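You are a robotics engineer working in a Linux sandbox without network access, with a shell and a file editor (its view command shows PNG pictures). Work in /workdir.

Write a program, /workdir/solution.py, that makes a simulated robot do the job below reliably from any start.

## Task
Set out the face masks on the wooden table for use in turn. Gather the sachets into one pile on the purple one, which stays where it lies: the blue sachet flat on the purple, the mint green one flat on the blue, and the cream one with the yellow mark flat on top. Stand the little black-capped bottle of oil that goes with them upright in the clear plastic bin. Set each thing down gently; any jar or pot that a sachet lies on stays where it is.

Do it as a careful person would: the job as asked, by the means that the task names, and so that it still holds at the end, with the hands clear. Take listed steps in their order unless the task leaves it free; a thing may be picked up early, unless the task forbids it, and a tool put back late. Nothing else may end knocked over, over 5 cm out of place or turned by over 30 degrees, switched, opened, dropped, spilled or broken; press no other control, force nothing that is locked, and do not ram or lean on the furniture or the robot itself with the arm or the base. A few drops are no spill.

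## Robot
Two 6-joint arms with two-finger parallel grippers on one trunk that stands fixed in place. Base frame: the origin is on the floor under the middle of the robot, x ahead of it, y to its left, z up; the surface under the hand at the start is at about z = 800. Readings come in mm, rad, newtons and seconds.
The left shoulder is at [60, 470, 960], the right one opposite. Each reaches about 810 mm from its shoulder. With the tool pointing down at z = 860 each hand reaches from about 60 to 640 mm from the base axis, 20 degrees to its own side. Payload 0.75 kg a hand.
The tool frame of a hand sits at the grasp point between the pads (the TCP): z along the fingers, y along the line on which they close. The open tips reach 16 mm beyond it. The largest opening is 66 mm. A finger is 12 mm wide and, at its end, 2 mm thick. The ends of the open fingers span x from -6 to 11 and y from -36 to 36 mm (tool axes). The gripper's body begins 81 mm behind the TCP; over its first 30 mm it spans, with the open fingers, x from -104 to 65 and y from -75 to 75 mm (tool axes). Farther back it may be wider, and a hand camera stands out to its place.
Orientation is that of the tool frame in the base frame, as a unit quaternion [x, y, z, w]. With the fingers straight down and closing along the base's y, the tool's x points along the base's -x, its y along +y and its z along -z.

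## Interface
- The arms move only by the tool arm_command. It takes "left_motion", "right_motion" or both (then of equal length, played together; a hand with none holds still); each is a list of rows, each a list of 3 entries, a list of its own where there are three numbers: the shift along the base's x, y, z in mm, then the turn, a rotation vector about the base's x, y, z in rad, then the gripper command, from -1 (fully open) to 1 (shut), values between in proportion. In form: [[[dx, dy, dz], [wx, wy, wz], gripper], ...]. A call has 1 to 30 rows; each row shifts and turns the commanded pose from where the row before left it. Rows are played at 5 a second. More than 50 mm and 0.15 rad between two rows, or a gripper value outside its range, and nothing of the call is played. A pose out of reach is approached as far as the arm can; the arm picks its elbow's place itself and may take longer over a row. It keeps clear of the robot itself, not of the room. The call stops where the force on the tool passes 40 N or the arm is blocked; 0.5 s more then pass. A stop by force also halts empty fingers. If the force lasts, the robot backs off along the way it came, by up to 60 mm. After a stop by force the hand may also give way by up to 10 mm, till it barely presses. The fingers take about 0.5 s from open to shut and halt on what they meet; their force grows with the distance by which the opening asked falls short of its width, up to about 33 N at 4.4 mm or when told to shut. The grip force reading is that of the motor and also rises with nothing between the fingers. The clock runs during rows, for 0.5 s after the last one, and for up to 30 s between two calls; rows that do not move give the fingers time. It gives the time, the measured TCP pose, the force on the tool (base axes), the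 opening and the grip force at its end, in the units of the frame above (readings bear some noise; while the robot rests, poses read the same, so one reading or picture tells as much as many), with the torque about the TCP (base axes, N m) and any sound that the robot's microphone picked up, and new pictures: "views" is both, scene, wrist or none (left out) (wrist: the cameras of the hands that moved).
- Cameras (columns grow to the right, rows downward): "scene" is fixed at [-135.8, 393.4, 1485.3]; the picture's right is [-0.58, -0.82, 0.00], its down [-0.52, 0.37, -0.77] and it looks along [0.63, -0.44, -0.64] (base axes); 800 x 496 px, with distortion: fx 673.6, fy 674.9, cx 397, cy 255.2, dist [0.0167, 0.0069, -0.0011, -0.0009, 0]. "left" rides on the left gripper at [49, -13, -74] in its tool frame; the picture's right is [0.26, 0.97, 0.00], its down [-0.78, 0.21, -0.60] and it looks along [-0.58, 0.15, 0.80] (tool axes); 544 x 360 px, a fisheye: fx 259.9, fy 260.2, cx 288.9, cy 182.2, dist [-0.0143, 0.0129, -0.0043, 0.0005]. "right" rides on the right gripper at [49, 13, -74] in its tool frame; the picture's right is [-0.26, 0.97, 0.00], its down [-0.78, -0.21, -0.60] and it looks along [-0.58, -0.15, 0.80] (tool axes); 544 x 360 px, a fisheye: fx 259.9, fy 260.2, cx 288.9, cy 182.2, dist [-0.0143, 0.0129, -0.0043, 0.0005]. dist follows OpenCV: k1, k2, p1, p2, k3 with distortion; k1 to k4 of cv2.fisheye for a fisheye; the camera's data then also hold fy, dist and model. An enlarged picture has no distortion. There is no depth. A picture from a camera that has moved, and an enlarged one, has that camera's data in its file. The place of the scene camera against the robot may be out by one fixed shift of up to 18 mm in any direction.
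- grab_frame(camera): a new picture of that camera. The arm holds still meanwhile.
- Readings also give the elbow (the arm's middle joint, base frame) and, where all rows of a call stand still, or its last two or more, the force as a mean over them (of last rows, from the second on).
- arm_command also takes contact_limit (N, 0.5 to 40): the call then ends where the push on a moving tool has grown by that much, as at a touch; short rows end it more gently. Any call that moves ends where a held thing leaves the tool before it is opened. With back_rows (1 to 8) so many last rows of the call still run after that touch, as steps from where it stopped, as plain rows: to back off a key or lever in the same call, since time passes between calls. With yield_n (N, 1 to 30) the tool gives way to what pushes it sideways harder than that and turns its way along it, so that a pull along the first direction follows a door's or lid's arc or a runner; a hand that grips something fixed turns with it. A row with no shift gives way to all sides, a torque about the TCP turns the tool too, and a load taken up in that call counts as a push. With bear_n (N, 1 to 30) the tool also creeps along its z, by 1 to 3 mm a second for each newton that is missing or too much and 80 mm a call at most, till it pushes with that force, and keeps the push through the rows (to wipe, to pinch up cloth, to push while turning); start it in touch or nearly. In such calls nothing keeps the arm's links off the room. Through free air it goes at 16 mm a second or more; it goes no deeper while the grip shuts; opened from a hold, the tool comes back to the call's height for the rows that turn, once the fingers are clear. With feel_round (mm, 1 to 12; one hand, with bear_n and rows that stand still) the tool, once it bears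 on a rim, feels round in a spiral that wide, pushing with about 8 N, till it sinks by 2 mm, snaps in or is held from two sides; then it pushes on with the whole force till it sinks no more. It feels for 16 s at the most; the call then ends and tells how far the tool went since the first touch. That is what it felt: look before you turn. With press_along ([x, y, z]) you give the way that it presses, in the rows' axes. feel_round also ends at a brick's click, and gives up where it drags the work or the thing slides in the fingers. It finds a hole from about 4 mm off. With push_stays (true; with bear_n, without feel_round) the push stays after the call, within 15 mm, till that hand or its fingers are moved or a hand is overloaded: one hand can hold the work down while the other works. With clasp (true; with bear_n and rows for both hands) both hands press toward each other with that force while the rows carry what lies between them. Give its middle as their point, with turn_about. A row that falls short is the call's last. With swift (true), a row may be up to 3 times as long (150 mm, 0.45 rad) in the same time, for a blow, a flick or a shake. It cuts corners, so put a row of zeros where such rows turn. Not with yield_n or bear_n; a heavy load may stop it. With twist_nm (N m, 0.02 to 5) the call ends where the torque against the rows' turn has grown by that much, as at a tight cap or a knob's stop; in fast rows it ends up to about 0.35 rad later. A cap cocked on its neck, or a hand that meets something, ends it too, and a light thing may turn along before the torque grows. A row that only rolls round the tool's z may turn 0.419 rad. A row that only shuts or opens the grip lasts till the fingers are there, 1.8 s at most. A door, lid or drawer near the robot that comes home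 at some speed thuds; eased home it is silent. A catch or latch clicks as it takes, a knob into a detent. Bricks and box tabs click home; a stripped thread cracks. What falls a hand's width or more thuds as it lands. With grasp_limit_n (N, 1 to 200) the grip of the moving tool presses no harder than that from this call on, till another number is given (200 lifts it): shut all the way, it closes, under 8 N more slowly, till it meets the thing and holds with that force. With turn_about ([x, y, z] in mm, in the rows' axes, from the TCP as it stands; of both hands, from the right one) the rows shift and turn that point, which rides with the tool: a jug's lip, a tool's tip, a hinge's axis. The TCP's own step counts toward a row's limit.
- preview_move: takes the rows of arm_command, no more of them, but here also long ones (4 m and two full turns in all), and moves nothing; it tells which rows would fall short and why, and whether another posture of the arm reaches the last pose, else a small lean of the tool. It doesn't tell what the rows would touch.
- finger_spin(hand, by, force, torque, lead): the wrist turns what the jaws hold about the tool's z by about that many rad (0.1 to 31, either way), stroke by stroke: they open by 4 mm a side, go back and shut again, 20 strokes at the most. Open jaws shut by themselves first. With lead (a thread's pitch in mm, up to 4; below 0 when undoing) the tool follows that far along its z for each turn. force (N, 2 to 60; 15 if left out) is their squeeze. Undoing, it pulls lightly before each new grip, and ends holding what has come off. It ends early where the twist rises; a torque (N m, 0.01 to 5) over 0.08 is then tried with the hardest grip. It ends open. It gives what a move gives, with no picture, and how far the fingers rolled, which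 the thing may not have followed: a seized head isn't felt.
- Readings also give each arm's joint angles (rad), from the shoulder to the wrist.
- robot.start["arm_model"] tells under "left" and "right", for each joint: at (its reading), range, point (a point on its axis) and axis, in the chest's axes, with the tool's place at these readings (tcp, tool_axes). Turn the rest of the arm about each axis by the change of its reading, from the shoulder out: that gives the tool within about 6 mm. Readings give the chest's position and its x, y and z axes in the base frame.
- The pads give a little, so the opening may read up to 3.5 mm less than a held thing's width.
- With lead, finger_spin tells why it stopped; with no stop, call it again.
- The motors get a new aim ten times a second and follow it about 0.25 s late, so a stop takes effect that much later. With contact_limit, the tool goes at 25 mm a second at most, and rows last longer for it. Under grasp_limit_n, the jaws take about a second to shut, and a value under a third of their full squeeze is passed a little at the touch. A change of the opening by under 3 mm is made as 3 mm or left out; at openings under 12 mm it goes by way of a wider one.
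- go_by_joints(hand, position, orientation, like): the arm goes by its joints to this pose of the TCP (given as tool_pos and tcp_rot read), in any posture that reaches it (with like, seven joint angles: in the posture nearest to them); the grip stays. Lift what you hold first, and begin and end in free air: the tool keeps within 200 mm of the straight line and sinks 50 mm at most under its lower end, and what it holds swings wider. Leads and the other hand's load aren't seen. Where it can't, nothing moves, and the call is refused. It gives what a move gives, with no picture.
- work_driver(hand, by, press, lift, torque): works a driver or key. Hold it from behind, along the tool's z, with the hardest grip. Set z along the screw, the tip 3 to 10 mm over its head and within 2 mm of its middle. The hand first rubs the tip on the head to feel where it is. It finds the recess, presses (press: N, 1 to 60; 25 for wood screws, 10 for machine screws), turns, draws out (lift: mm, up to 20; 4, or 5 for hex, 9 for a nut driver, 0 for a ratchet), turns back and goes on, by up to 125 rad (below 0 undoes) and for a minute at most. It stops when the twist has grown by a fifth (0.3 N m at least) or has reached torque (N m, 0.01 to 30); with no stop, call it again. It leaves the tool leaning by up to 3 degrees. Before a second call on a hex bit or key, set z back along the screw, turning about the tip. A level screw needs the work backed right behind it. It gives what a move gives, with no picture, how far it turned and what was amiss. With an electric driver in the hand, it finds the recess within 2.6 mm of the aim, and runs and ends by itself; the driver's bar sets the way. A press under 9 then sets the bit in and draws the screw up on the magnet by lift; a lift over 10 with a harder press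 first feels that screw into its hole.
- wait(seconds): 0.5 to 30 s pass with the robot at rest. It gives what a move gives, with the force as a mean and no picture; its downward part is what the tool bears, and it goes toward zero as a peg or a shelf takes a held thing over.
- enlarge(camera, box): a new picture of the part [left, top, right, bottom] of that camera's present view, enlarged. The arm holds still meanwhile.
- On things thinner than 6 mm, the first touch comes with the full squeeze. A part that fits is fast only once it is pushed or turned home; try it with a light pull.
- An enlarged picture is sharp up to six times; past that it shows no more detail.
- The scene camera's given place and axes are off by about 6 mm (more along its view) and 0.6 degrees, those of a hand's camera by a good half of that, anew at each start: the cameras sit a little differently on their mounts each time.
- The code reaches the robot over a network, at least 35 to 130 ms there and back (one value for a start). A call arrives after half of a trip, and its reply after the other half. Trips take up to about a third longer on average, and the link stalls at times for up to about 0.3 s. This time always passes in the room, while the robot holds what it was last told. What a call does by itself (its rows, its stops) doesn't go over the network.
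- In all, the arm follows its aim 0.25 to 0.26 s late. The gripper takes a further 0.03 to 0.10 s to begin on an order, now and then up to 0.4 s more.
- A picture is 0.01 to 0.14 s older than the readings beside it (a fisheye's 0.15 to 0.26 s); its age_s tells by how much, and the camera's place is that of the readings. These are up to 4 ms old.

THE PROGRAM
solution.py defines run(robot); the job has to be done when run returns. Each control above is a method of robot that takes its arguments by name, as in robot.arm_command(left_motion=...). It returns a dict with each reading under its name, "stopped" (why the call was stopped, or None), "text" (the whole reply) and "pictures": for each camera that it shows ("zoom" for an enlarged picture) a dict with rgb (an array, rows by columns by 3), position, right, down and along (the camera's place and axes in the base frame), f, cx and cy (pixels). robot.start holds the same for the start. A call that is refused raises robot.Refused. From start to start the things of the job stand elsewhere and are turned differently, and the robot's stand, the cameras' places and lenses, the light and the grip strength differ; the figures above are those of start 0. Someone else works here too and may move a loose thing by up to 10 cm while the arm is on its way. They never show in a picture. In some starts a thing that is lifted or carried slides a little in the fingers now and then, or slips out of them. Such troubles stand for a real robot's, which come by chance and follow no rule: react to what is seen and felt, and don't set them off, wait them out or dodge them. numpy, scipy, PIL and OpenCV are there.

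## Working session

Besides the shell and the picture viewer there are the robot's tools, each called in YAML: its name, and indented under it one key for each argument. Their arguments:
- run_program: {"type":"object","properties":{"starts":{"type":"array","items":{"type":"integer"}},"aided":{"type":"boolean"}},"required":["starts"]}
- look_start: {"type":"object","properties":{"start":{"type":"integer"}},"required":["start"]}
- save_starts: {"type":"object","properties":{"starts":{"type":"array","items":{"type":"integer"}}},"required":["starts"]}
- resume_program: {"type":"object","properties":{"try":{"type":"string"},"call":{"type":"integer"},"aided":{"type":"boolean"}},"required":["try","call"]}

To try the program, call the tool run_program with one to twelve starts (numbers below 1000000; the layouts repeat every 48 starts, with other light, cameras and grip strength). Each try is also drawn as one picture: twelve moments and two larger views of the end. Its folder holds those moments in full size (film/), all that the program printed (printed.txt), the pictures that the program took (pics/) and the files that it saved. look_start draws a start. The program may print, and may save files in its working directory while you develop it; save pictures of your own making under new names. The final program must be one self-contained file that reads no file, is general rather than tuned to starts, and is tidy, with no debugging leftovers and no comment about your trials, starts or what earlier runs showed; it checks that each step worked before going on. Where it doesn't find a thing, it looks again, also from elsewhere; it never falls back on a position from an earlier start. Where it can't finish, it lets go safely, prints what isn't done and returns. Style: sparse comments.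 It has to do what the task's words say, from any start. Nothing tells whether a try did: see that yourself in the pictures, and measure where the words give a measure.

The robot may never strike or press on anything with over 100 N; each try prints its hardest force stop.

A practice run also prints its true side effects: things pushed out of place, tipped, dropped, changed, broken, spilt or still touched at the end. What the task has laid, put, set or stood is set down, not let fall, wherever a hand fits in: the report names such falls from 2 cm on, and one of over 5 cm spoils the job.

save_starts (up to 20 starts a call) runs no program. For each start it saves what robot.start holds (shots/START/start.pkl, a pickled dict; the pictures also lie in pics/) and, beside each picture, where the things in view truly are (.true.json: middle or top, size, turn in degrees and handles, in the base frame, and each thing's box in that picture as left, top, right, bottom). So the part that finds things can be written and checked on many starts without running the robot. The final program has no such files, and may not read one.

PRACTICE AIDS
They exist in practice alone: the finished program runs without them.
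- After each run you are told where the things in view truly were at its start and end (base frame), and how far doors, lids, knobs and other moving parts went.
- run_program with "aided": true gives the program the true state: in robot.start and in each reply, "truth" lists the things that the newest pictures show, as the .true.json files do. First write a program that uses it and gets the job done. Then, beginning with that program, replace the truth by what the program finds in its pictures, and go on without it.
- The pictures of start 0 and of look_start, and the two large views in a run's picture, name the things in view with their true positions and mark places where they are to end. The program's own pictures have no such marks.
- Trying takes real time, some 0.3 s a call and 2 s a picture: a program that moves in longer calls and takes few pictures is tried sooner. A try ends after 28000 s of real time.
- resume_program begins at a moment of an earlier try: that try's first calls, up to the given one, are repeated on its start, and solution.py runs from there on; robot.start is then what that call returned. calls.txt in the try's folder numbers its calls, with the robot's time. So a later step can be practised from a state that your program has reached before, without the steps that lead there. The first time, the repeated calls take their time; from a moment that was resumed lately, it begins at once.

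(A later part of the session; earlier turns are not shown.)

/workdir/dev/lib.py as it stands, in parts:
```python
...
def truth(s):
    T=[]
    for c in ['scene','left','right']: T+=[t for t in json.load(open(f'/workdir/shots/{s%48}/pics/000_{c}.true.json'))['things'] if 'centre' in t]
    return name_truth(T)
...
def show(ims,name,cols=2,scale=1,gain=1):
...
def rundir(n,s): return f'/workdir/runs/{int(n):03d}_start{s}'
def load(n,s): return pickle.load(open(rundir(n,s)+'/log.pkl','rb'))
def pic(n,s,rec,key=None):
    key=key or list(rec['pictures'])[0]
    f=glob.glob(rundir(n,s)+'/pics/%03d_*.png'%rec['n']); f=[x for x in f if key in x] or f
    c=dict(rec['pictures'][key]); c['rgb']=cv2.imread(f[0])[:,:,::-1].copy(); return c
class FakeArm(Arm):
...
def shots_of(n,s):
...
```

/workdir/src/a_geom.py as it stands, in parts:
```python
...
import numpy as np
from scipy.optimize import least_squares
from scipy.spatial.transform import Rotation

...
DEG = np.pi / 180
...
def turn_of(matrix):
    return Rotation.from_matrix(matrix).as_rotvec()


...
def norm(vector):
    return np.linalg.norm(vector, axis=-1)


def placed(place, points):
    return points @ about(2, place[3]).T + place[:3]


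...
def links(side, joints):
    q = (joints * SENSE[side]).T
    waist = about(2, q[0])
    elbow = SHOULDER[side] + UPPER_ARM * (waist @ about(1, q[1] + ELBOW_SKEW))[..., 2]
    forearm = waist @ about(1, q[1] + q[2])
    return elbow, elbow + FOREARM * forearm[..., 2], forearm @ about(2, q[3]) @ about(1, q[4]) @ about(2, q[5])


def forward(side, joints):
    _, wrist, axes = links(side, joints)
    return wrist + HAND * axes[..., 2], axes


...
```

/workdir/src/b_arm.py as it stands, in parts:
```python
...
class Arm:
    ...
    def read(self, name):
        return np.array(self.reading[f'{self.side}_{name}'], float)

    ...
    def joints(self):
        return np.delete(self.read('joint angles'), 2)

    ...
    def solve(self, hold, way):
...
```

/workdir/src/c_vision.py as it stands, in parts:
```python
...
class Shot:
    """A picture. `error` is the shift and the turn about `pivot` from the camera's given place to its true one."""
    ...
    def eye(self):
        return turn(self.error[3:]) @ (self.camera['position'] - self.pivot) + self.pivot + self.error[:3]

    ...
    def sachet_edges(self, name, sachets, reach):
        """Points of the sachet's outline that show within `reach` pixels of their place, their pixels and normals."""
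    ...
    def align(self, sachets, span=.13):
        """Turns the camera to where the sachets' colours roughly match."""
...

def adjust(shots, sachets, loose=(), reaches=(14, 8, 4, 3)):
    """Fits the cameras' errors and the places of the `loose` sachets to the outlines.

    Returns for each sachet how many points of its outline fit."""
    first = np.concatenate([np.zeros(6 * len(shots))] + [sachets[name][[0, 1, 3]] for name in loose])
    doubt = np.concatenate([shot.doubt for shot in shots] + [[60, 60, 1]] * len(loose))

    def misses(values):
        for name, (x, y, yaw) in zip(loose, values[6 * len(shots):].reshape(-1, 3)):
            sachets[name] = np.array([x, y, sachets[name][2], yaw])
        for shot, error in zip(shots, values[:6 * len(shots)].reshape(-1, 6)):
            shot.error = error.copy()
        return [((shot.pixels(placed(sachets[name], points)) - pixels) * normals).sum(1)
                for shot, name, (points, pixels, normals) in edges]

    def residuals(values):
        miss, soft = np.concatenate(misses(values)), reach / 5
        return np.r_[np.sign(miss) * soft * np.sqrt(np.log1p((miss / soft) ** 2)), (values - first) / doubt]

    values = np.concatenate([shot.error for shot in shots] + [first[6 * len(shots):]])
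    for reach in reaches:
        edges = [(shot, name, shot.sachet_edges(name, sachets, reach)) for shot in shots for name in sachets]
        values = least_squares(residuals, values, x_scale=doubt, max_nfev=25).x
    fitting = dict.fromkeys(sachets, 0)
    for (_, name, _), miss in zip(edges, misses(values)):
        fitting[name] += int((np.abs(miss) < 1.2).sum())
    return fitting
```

View /workdir/runs/012_start1/film.png

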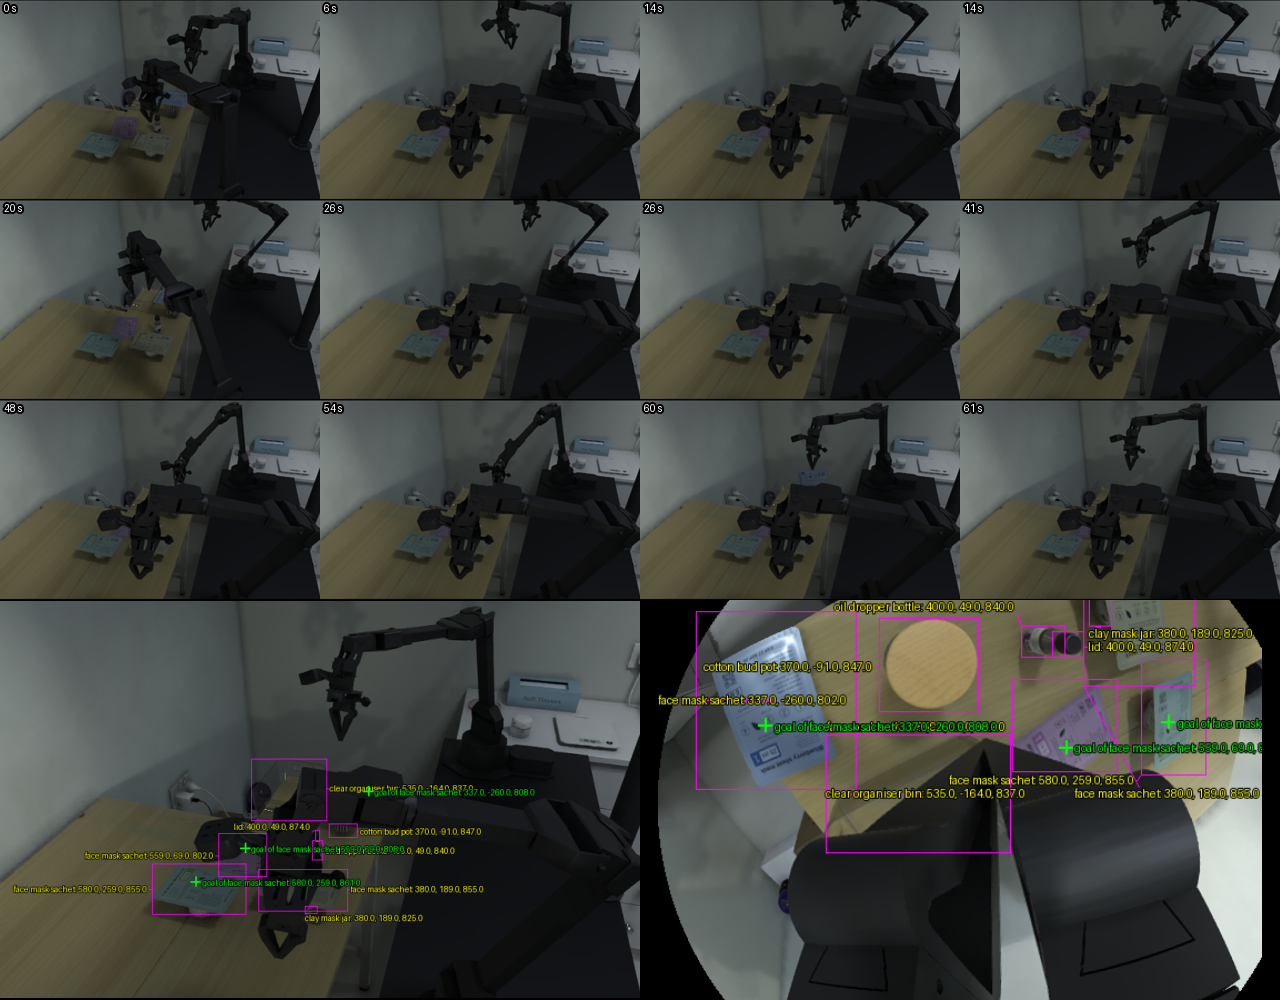

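```bash
cd /workdir; cat > /tmp/a.py <<'E'
exec(open('/workdir/dev/lib.py').read())
for s in (0,3,4,29):
    L=load(12,s); print('start',s)
    for i,r in enumerate(L):
        if r['call']=='mark' and r['tag']=='plan': print(r['name'],r['desc'])
        if r['call']=='mark' and r['tag']=='true' and r['name'] in('over','down'):
            p,R=r['pose']; tip=p+15*R[:,2]; t=min(r['T'],key=lambda t:norm(t['centre']-tip))
            if 'corners' in t: print('  ',r['n'],r['name'],((np.array([t['centre']]+t['corners'])-tip)@R).round().astype(int).tolist())
ims=[]
for s,ns in ((3,(27,60,92)),(1,(27,))):
    for r,last,m in shots_of(12,s):
        if r['n'] in ns: ims.append(pic(12,s,r)['rgb'])
show(ims,'a',2,gain=1.3)
E
python /tmp/a.py
```

```text
start 0
blue 46.0 ld-20 h  +0 p25/48 >  +36 a30 p67/80 s 0 z14
   35 over [[-6, -6, 52], [-67, -16, 126], [53, 4, -22], [55, 0, -22], [-66, -19, 127]]
   44 down [[-48, 12, 15], [-77, 49, 98], [47, 5, 18], [-17, -10, -73], [-143, 23, 11]]
mint 11.4 lu +0 h -90 p25/70 >  -84 a 0 p57/75 s 0 z14
cream  4.2 lu +0 h -90 p25/70 >  -84 a 0 p47/70 s 0 z14
   102 over [[13, 5, 46], [-72, 0, 28], [-76, 2, 12], [75, 0, -28], [103, 13, 80]]
start 3
blue 22.3 lu +0 h -90 p39/48 >   -2 a10 p57/57 s 0 z14
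mint  9.5 lu +0 h -90 p25/70 >   -2 a10 p57/57 s 0 z14
   68 over [[4, 13, 45], [84, 27, 98], [-72, 33, 100], [-75, 5, -8], [81, 1, -12]]
   76 down [[6, -23, 38], [-71, -61, 81], [-73, 4, -8], [83, 6, -12], [85, -60, 77]]
cream  6.3 lu +0 h -90 p25/70 >   -2 a10 p57/57 s 0 z2
   101 over [[31, 145, 189], [-44, 94, 224], [-51, 186, 158], [105, 195, 153], [112, 102, 218]]
start 4
blue 25.2 lu +0 h -90 p39/48 >  -39 a 0 p57/57 s 0 z14
mint 17.8 lu-20 h -90 p25/70 >  -79 a40 p57/57 s 0 z14
   66 over [[18, 9, 41], [-35, 25, 119], [-74, 5, 14], [72, -2, -38], [111, 17, 65]]
   74 down [[19, -28, 37], [-41, -63, 103], [-70, 1, 20], [76, 0, -34], [106, -66, 48]]
cream  6.8 lu +0 h -90 p25/70 >  -39 a 0 p57/57 s40 z14
start 29
blue 26.0 ru +0 h +90 p25/70 >  +34 a10 p38/40 s40 z14
   34 over [[34, -16, 42], [5, -40, 130], [127, -40, 32], [61, 1, -48], [-60, 1, 50]]
mint 21.1 lu-38 h -90 p25/70 > -116 a20 p67/80 s 0 z14
   67 over [[12, 10, 42], [-55, 17, 112], [79, 8, -27], [79, 5, -26], [-56, 14, 111]]
   76 down [[19, -28, 26], [-69, 5, 39], [55, 8, -55], [102, -71, 5], [-22, -73, 100]]
cream 16.7 lu +0 h -90 p25/70 >  -66 a70 p47/50 s40 z2Traceback (most recent call last):
  File "/tmp/a.py", line 12, in <module>
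    if r['n'] in ns: ims.append(pic(12,s,r)['rgb'])
                                ~~~^^^^^^^^
  File "<string>", line 33, in pic
IndexError: list index out of range
```

View /workdir/view/a.png

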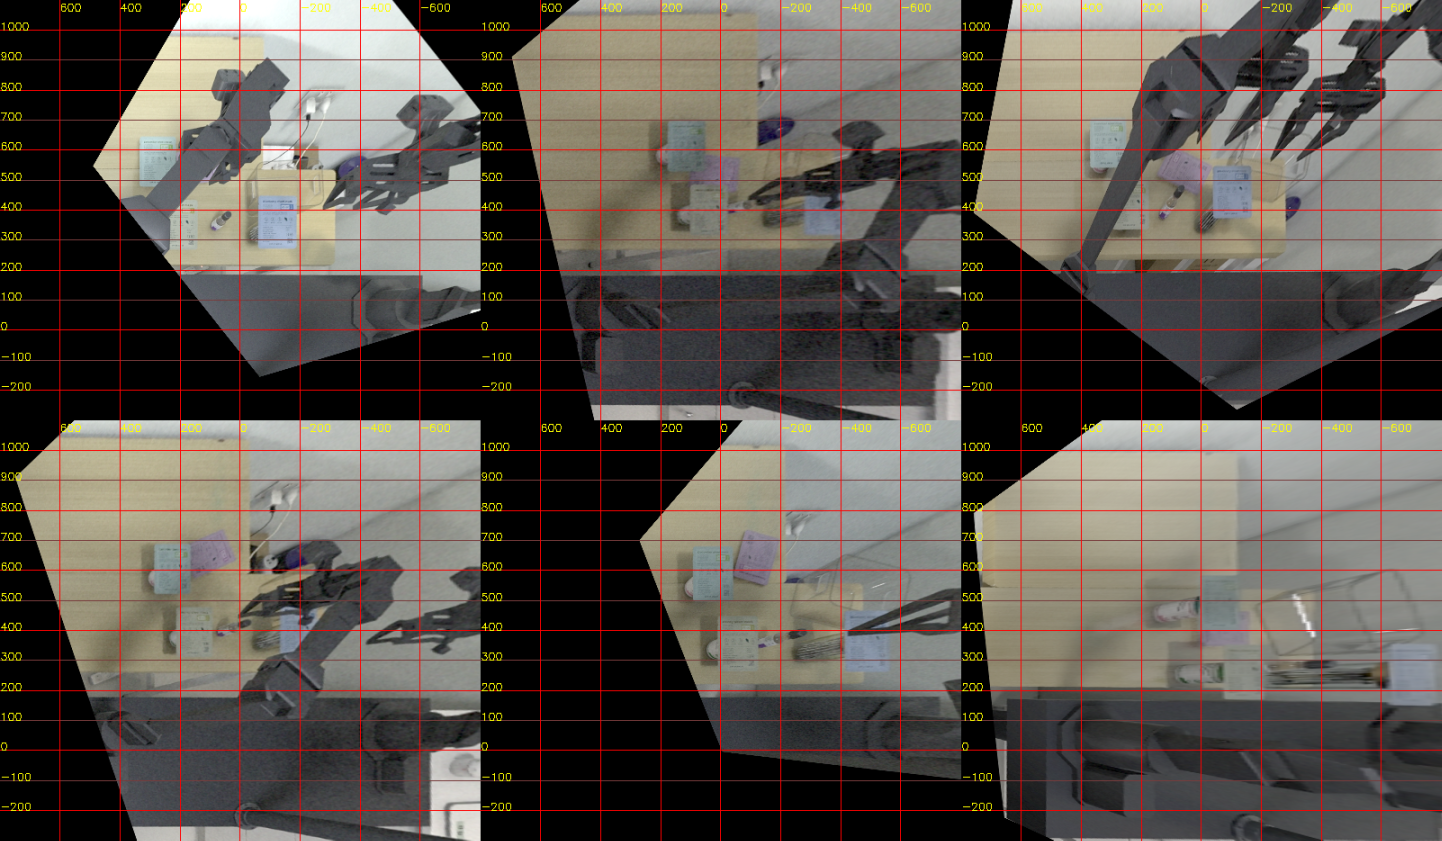

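```bash
cd /workdir; ls runs/012_start3/pics | grep png | tr '\n' ' '; head -8 runs/012_start3/calls.txt; python - <<'E'
exec(open('/workdir/dev/lib.py').read())
print([(r['n'],m.get('name')) for r,l,m in shots_of(12,3)])
E
```

```text
000_left.png 000_right.png 000_scene.png 005_right.png 008_right.png 011_scene.png 014_left.png 018_left.png 024_left.png 027_left.png 033_left.png 044_left.png 050_left.png 055_left.png 060_left.png 066_left.png 069_left.png 075_left.png 085_left.png 090_left.png 095_left.png 100_left.png 105_left.png 108_left.png 114_left.png 124_left.png 130_left.png 132_left.png 137_left.png 1 3.0 s arm_command
2 5.7 s arm_command
3 6.8 s wait
4 6.9 s grab_frame
5 8.8 s arm_command
6 9.9 s wait
7 10.0 s grab_frame
8 14.1 s arm_command
[(4, 'survey'), (7, 'survey'), (9, None), (12, 'survey'), (15, 'survey'), (19, 'stage'), (22, 'near'), (27, 'edge'), (35, 'over'), (40, 'hover'), (44, 'down'), (48, 'done'), (52, 'stage'), (55, 'near'), (60, 'edge'), (68, 'over'), (72, 'hover'), (76, 'down'), (80, 'done'), (84, 'stage'), (87, 'near'), (92, 'edge'), (101, 'over'), (106, 'hover'), (108, 'down'), (112, 'done')]
```

```bash
cd /workdir; python - <<'E'
s=open('dev/lib.py').read()
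s=s.replace('''def load(n,s): return pickle.load(open(rundir(n,s)+'/log.pkl','rb'))''','''def load(n,s):
    L=pickle.load(open(rundir(n,s)+'/log.pkl','rb'))
    F=[f for f in sorted(glob.glob(rundir(n,s)+'/pics/*.png'),key=lambda f:int(os.path.basename(f).split('_')[0])) if not os.path.basename(f).startswith('000')]
    for r,f in zip([r for r in L if r.get('pictures')],F): r['file']=f
    return L''')
s=s.replace('''    f=glob.glob(rundir(n,s)+'/pics/%03d_*.png'%rec['n']); f=[x for x in f if key in x] or f
    c=dict(rec['pictures'][key]); c['rgb']=cv2.imread(f[0])''','''    c=dict(rec['pictures'][key]); c['rgb']=cv2.imread(rec['file'])''')
open('dev/lib.py','w').write(s)
E
cat > /tmp/a.py <<'E'
exec(open('/workdir/dev/lib.py').read())
ims=[]
for s,ns in ((3,(27,60,92)),(1,(27,))):
    for r,last,m in shots_of(12,s):
        if r['n'] in ns: ims.append(pic(12,s,r)['rgb'])
show(ims,'a',2,gain=1.3)
E
python /tmp/a.py
```

```text
(no output)
```

View /workdir/view/a.png

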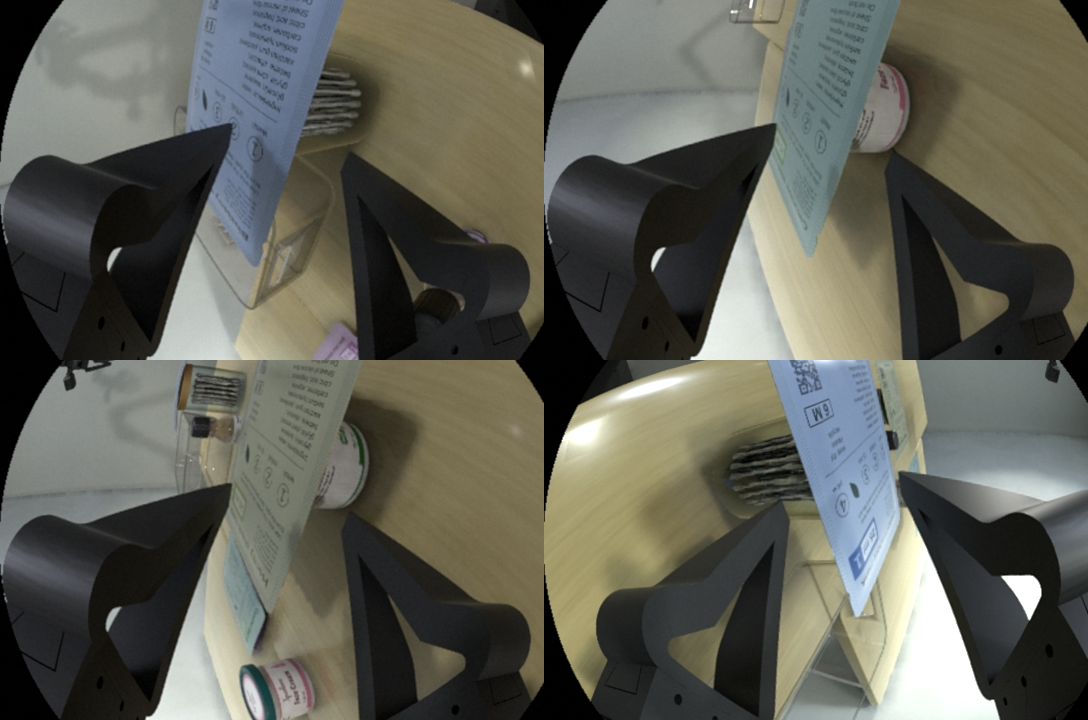

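```bash
cd /workdir; python - <<'E'
s=open('src/c_vision.py').read()
a=s.index('def adjust(')
s=s[:a]+'''def robust_fit(misses, values, expected, doubt, soft):
    """Gauss-Newton on `misses(values)`, distrusting those over `soft` and leaning towards the expected values."""
    for _ in range(5):
        miss = misses(values)
        slope = np.array([misses(values + 1e-4 * step) - miss for step in np.diag(doubt)]).T / 1e-4
        weighted = slope.T / (1 + (miss / soft) ** 2)
        values = values - doubt * np.linalg.solve(weighted @ slope + np.eye(len(values)),
                                                  weighted @ miss + (values - expected) / doubt)
    return values


def adjust(shots, sachets, loose=(), reaches=(16, 10, 5, 3)):
    """Fits the cameras' errors and the places of the `loose` sachets to the outlines.

    Returns for each sachet how many points of its outline fit."""
    split = 6 * len(shots)
    values = np.concatenate([shot.error for shot in shots] + [sachets[name][[0, 1, 3]] for name in loose])
    expected = np.r_[np.zeros(split), values[split:]]
    doubt = np.concatenate([shot.doubt for shot in shots] + [[60, 60, 1]] * len(loose))

    def misses(trial):
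        for name, (x, y, yaw) in zip(loose, trial[split:].reshape(-1, 3)):
            sachets[name] = np.array([x, y, sachets[name][2], yaw])
        for shot, error in zip(shots, trial[:split].reshape(-1, 6)):
            shot.error = error.copy()
        return [((shot.pixels(placed(sachets[name], points)) - pixels) * normals).sum(1)
                for shot, name, (points, pixels, normals) in edges]

    for reach in reaches:
        edges = [(shot, name, shot.sachet_edges(name, sachets, reach)) for shot in shots for name in sachets]
        values = robust_fit(lambda trial: np.concatenate(misses(trial)), values, expected, doubt, reach / 5)
        left_over = misses(values)
    fitting = dict.fromkeys(sachets, 0)
    for (_, name, _), miss in zip(edges, left_over):
        fitting[name] += int((np.abs(miss) < 1.2).sum())
    return fitting
'''
open('src/c_vision.py','w').write(s)
s=open('src/a_geom.py').read().replace('from scipy.optimize import least_squares\n','')
open('src/a_geom.py','w').write(s)
E
cat > /tmp/a.py <<'E'
exec(open('/workdir/dev/lib.py').read())
D={}
for s in (0,1,3,4,21,29):
    prev=np.zeros(6); D[s]=[]
    for r,last,m in shots_of(12,s):
        if m.get('tag')!='look': continue
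        if m['name'] in('survey','stage','over'): prev=np.zeros(6)
        A=FakeArm(m['side'],last,prev); sh=Shot(pic(12,s,r),A); S=dict(m['S']); T=truth(s)
        S={k:v for k,v in S.items() if norm(v-T[k])<1e-6}
        sh.align(S); e0=sh.error; fit=adjust([sh],S); prev=sh.error
        if sum(fit.values())>50: D[s].append((m['side'],m['name'],A.joints,sh.error,m['trend'],sum(fit.values())))
        if s in(3,4): print(s,r['n'],m['name'],m['side'][0],'q',A.joints.round(1),sh.error[:3].round(0),(sh.error[3:]/DEG).round(1),list(fit.values()))
pickle.dump(D,open('/tmp/D.pkl','wb'))
E
python /tmp/a.py
```

```text
3 4 survey r q [0.7 0.1 1.2 0.  2.  0.1] [-1.  5. -3.] [-0.3 -1.9 -0.3] [37, 47, 0, 0]
3 7 survey r q [0.7 0.5 0.7 0.  2.  0.1] [-2.  6.  1.] [-0.6 -1.9 -0.2] [24, 51, 0, 19]
3 12 survey l q [ 0.6  0.1  1.3  0.   2.  -0. ] [-3.  2. -1.] [ 3.  -2.4  1.6] [68, 0, 82, 66]
3 15 survey l q [0.7 0.6 0.6 0.  2.  0.1] [-3.  1. -2.] [ 2.2 -2.2  1.9] [82, 30, 64, 33]
3 19 stage l q [0.8 0.1 1.7 0.9 0.7 0.4] [-7. -5. -4.] [ 1.8 -0.6 -0.9] [0, 72, 0, 1]
3 22 near l q [0.9 0.3 1.8 1.1 0.6 0.1] [-9. -6. -5.] [ 1.5 -0.5 -1.5] [0, 56, 0, 0]
3 27 edge l q [ 0.9  0.4  1.8  1.3  0.5 -0.2] [-10.  -7.  -5.] [ 1.2 -0.1 -1.7] [17, 41, 0, 0]
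3 35 over l q [ 0.7  0.7  0.7 -0.4  1.3  2.3] [-2. -3.  3.] [ 0.3 -2.4  0.8] [82, 0, 18]
3 40 hover l q [ 0.7  0.7  0.9 -0.4  1.1  2.3] [ 0. -6.  1.] [ 0.7 -1.8  0.2] [60, 0, 6]
3 52 stage l q [-0.2  0.5  1.4  1.1  1.6 -0.4] [ -9.  -6. -10.] [ 3.4  1.7 -1.4] [54, 63, 0]
3 55 near l q [-0.2  0.6  1.5  1.2  1.5 -0.6] [-10.  -6. -10.] [ 3.   1.8 -2. ] [44, 59, 0]
3 60 edge l q [-0.2  0.7  1.5  1.2  1.4 -0.7] [ -9.  -7. -10.] [ 2.9  2.  -2.3] [0, 50, 0]
3 68 over l q [ 0.7  0.6  0.8 -0.4  1.2  2.3] [-1. -3.  3.] [ 0.2 -2.1  0.7] [82, 15]
3 72 hover l q [ 0.7  0.7  0.9 -0.4  1.1  2.3] [ 0. -5.  1.] [ 0.5 -1.7  0.3] [60, 6]
3 84 stage l q [-0.1 -0.1  2.3  1.2  1.4 -0.6] [-10.  -4.  -9.] [ 3.4  1.4 -2. ] [29, 62]
3 87 near l q [-0.   0.1  2.4  1.3  1.3 -0.8] [-12.  -5.  -8.] [ 2.6  1.4 -2.5] [30, 53]
3 92 edge l q [-0.   0.3  2.4  1.4  1.2 -1.1] [-11. -11. -11.] [ 1.7  0.9 -2. ] [6, 31]
3 101 over l q [ 0.7  0.7  0.7 -0.4  1.3  2.3] [ 2. -0. -0.] [ 0.1 -1.2  1.2] [26]
3 106 hover l q [ 0.7  0.8  0.8 -0.4  1.2  2.3] [ 2.  0. -0.] [ 0.2 -0.9  0.5] [18]
4 4 survey r q [0.7 0.2 1.2 0.  2.  0.1] [-4.  6. -0.] [ 2.9 -0.7  0. ] [60, 52, 23, 0]
4 7 survey r q [0.7 0.5 0.7 0.  2.  0.1] [-3.  6. -0.] [ 2.6 -1.1  0.3] [48, 69, 8, 0]
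4 12 survey l q [ 0.6  0.1  1.2  0.   2.  -0. ] [0. 5. 2.] [0.1 1.6 1. ] [79, 0, 58, 69]
4 15 survey l q [0.7 0.6 0.6 0.  2.  0.1] [1. 7. 2.] [0.3 1.5 0.9] [79, 18, 23, 72]
4 19 stage l q [0.7 0.4 1.3 0.8 0.9 0.3] [2. 6. 1.] [-0.4  2.3 -0.1] [0, 72, 0, 1]
4 22 near l q [0.7 0.5 1.4 1.  0.7 0.1] [2. 6. 1.] [-0.7  2.1  0.3] [0, 52, 0, 0]
4 26 edge l q [ 0.7  0.6  1.5  1.1  0.7 -0. ] [4. 4. 0.] [-1.1  2.1  0.8] [6, 41, 0, 0]
4 34 over l q [0.6 0.6 0.9 0.  1.1 1.4] [-2.  8. -3.] [-0.5  1.9  0.9] [81, 12, 39]
4 39 hover l q [0.6 0.8 0.8 0.1 1.  1.4] [-1.  7. -3.] [-0.6  2.2  1. ] [58, 0, 20]
4 51 stage l q [-0.2  0.6  1.3  1.3  1.2 -0.4] [1. 4. 3.] [-1.7  0.6 -0. ] [15, 60, 0]
4 54 near l q [-0.1  0.7  1.4  1.3  1.1 -0.6] [2. 4. 4.] [-1.9  0.3  0.4] [10, 46, 0]
4 59 edge l q [-0.1  0.8  1.4  1.4  1.1 -0.7] [2. 5. 5.] [-1.9  0.9  0.8] [0, 45, 0]
4 66 over l q [0.6 0.6 0.8 0.1 1.  0.8] [ 1.  6. -2.] [-0.1  2.5  0.9] [62, 3]
4 71 hover l q [0.6 0.8 0.9 0.2 0.8 0.8] [ 1.  7. -3.] [-0.3  2.3  1. ] [62, 0]
4 82 stage l q [-0.   0.2  1.9  1.2  1.4 -0.5] [3. 2. 4.] [-1.5  1.   0.3] [8, 60]
4 85 near l q [ 0.   0.3  2.   1.2  1.2 -0.7] [4. 3. 4.] [-1.7  1.2  0.8] [22, 49]
4 90 edge l q [ 0.   0.5  2.   1.3  1.2 -0.8] [6. 3. 5.] [-1.8  1.2  1.3] [12, 34]
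```

```bash
cd /workdir; cat > /tmp/a.py <<'E'
exec(open('/workdir/dev/lib.py').read())
D=pickle.load(open('/tmp/D.pkl','rb'))
def jac(side,q):
    p,R=forward(side,q); J=np.zeros((6,6))
    for i in range(6):
        d=np.zeros(6); d[i]=1e-5; p1,R1=forward(side,q+d); J[:,i]=np.r_[p1-p,turn_of(R1@R.T)]/1e-5
    return J,R,p
for s in (0,3,4,29):
    d=[x for x in D[s] if x[0]=='left']
    for model in ('const','tool','joint','joint+tool','joint+tool+sag'):
        A=[];b=[]
        for side,name,q,e,tr,n in d:
            J,R,p=jac(side,q); el,wr,_=links(side,q); T=np.zeros((6,6)); T[:3,:3]=R; T[3:,3:]=R*.01
            sag=J*(J[2]/300)
            M={'const':np.diag([1,1,1,.01,.01,.01]),'tool':T,'joint':J*.01,'joint+tool':np.c_[J*.01,T],'joint+tool+sag':np.c_[J*.01,T,sag*.01]}[model]
            w=np.array([1,1,1,200,200,200])[:,None]; A.append(M*w); b.append(e*w[:,0])
        A=np.concatenate(A); b=np.concatenate(b); x=np.linalg.solve(A.T@A+.3*np.eye(A.shape[1]),A.T@b); r=(A@x-b).reshape(-1,6)
        print(s,len(d),'%-15s'%model,'pos %.1f rot %.2f'%(np.sqrt((r[:,:3]**2).mean()),np.sqrt((r[:,3:]**2).mean())/200/DEG),x.round(1))
E
python /tmp/a.py
```

```text
0 9 const           pos 3.8 rot 2.15 [ 1.2 -3.4 -2.7  3.9  1.6  4.3]
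0 9 tool            pos 3.4 rot 2.19 [-0.9  2.   4.8 -3.8 -1.  -4.4]
0 9 joint           pos 3.7 rot 2.32 [ 0.8 -0.6  1.9 -1.9 -2.6  4.5]
0 9 joint+tool      pos 3.4 rot 2.07 [ 0.3 -2.   3.6  0.5 -0.1  1.9 -7.5  4.   3.6 -4.3 -1.9 -1.9]
0 9 joint+tool+sag  pos 3.1 rot 1.92 [ 0.5 -4.4  9.6 -1.2  0.7  1.9 -6.2  2.7  2.2 -4.  -2.  -1.9  0.  -2.2  7.5  5.5 -5.6  0. ]
3 13 const           pos 4.0 rot 1.40 [-5.7 -4.  -3.6  3.1 -1.  -0.9]
3 13 tool            pos 3.8 rot 1.62 [ 6.8  1.8  3.8 -2.   1.2 -0.5]
3 13 joint           pos 1.8 rot 0.40 [ 2.3  0.2 -0.2 -5.3 -0.3  3.5]
3 13 joint+tool      pos 1.4 rot 0.24 [ 1.9 -0.3 -0.2 -5.  -0.3  1.7  1.9  1.1  3.5 -0.6  0.5 -1.7]
3 13 joint+tool+sag  pos 1.1 rot 0.23 [ 1.9 -1.3  0.7 -5.  -0.3  1.7  1.7  0.2  3.5 -0.   0.6 -1.7  0.  -0.5  0.8 -1.8 -2.1  0. ]
4 12 const           pos 2.1 rot 0.63 [ 1.3  5.2  0.8 -1.3  2.8  1. ]
4 12 tool            pos 2.9 rot 0.78 [-2.2  2.8 -2.6  0.6  1.5 -2.5]
4 12 joint           pos 1.3 rot 0.19 [-1.5  0.5 -0.8  1.8  2.8  1. ]
4 12 joint+tool      pos 0.8 rot 0.15 [-1.2  0.2 -0.8  2.1  2.7  0.6 -1.2  2.8  0.2 -0.5  0.3 -0.6]
4 12 joint+tool+sag  pos 0.8 rot 0.14 [-1.2 -0.1 -0.7  1.7  2.3  0.6 -1.   2.7  0.  -0.4  0.6 -0.6  0.  -0.1 -0.2  1.4 -0.1  0. ]
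29 3 const           pos 3.4 rot 1.27 [-2.7  5.9  8.7 -4.1  3.7  0.7]
29 3 tool            pos 4.8 rot 1.01 [ 4.4 -2.1 -8.1  5.8  1.4 -0. ]
29 3 joint           pos 2.0 rot 0.37 [-2.8 -0.9 -0.3  5.5  4.  -0.8]
29 3 joint+tool      pos 0.6 rot 0.24 [-2.3  0.1 -0.6  5.3  4.4 -0.3  0.6  1.3 -4.7  0.4 -0.8  0.3]
29 3 joint+tool+sag  pos 0.7 rot 0.17 [-2.1  0.1 -0.2  4.7  3.7 -0.4  1.4  1.  -5.1  0.7 -0.2  0.4  0.   0.1  0.1  2.1 -0.7  0. ]
```

```bash
cd /workdir; cat > /tmp/a.py <<'E'
exec(open('/workdir/dev/lib.py').read())
ims=[]
for s in (3,29,21):
    R=[r for r,last,m in shots_of(12,s) if m.get('name')=='survey']
    for i in (0,1,3): ims.append(pic(12,s,R[i])['rgb'])
show(ims,'a',3,gain=1.3)
E
python /tmp/a.py
```

```text
(no output)
```

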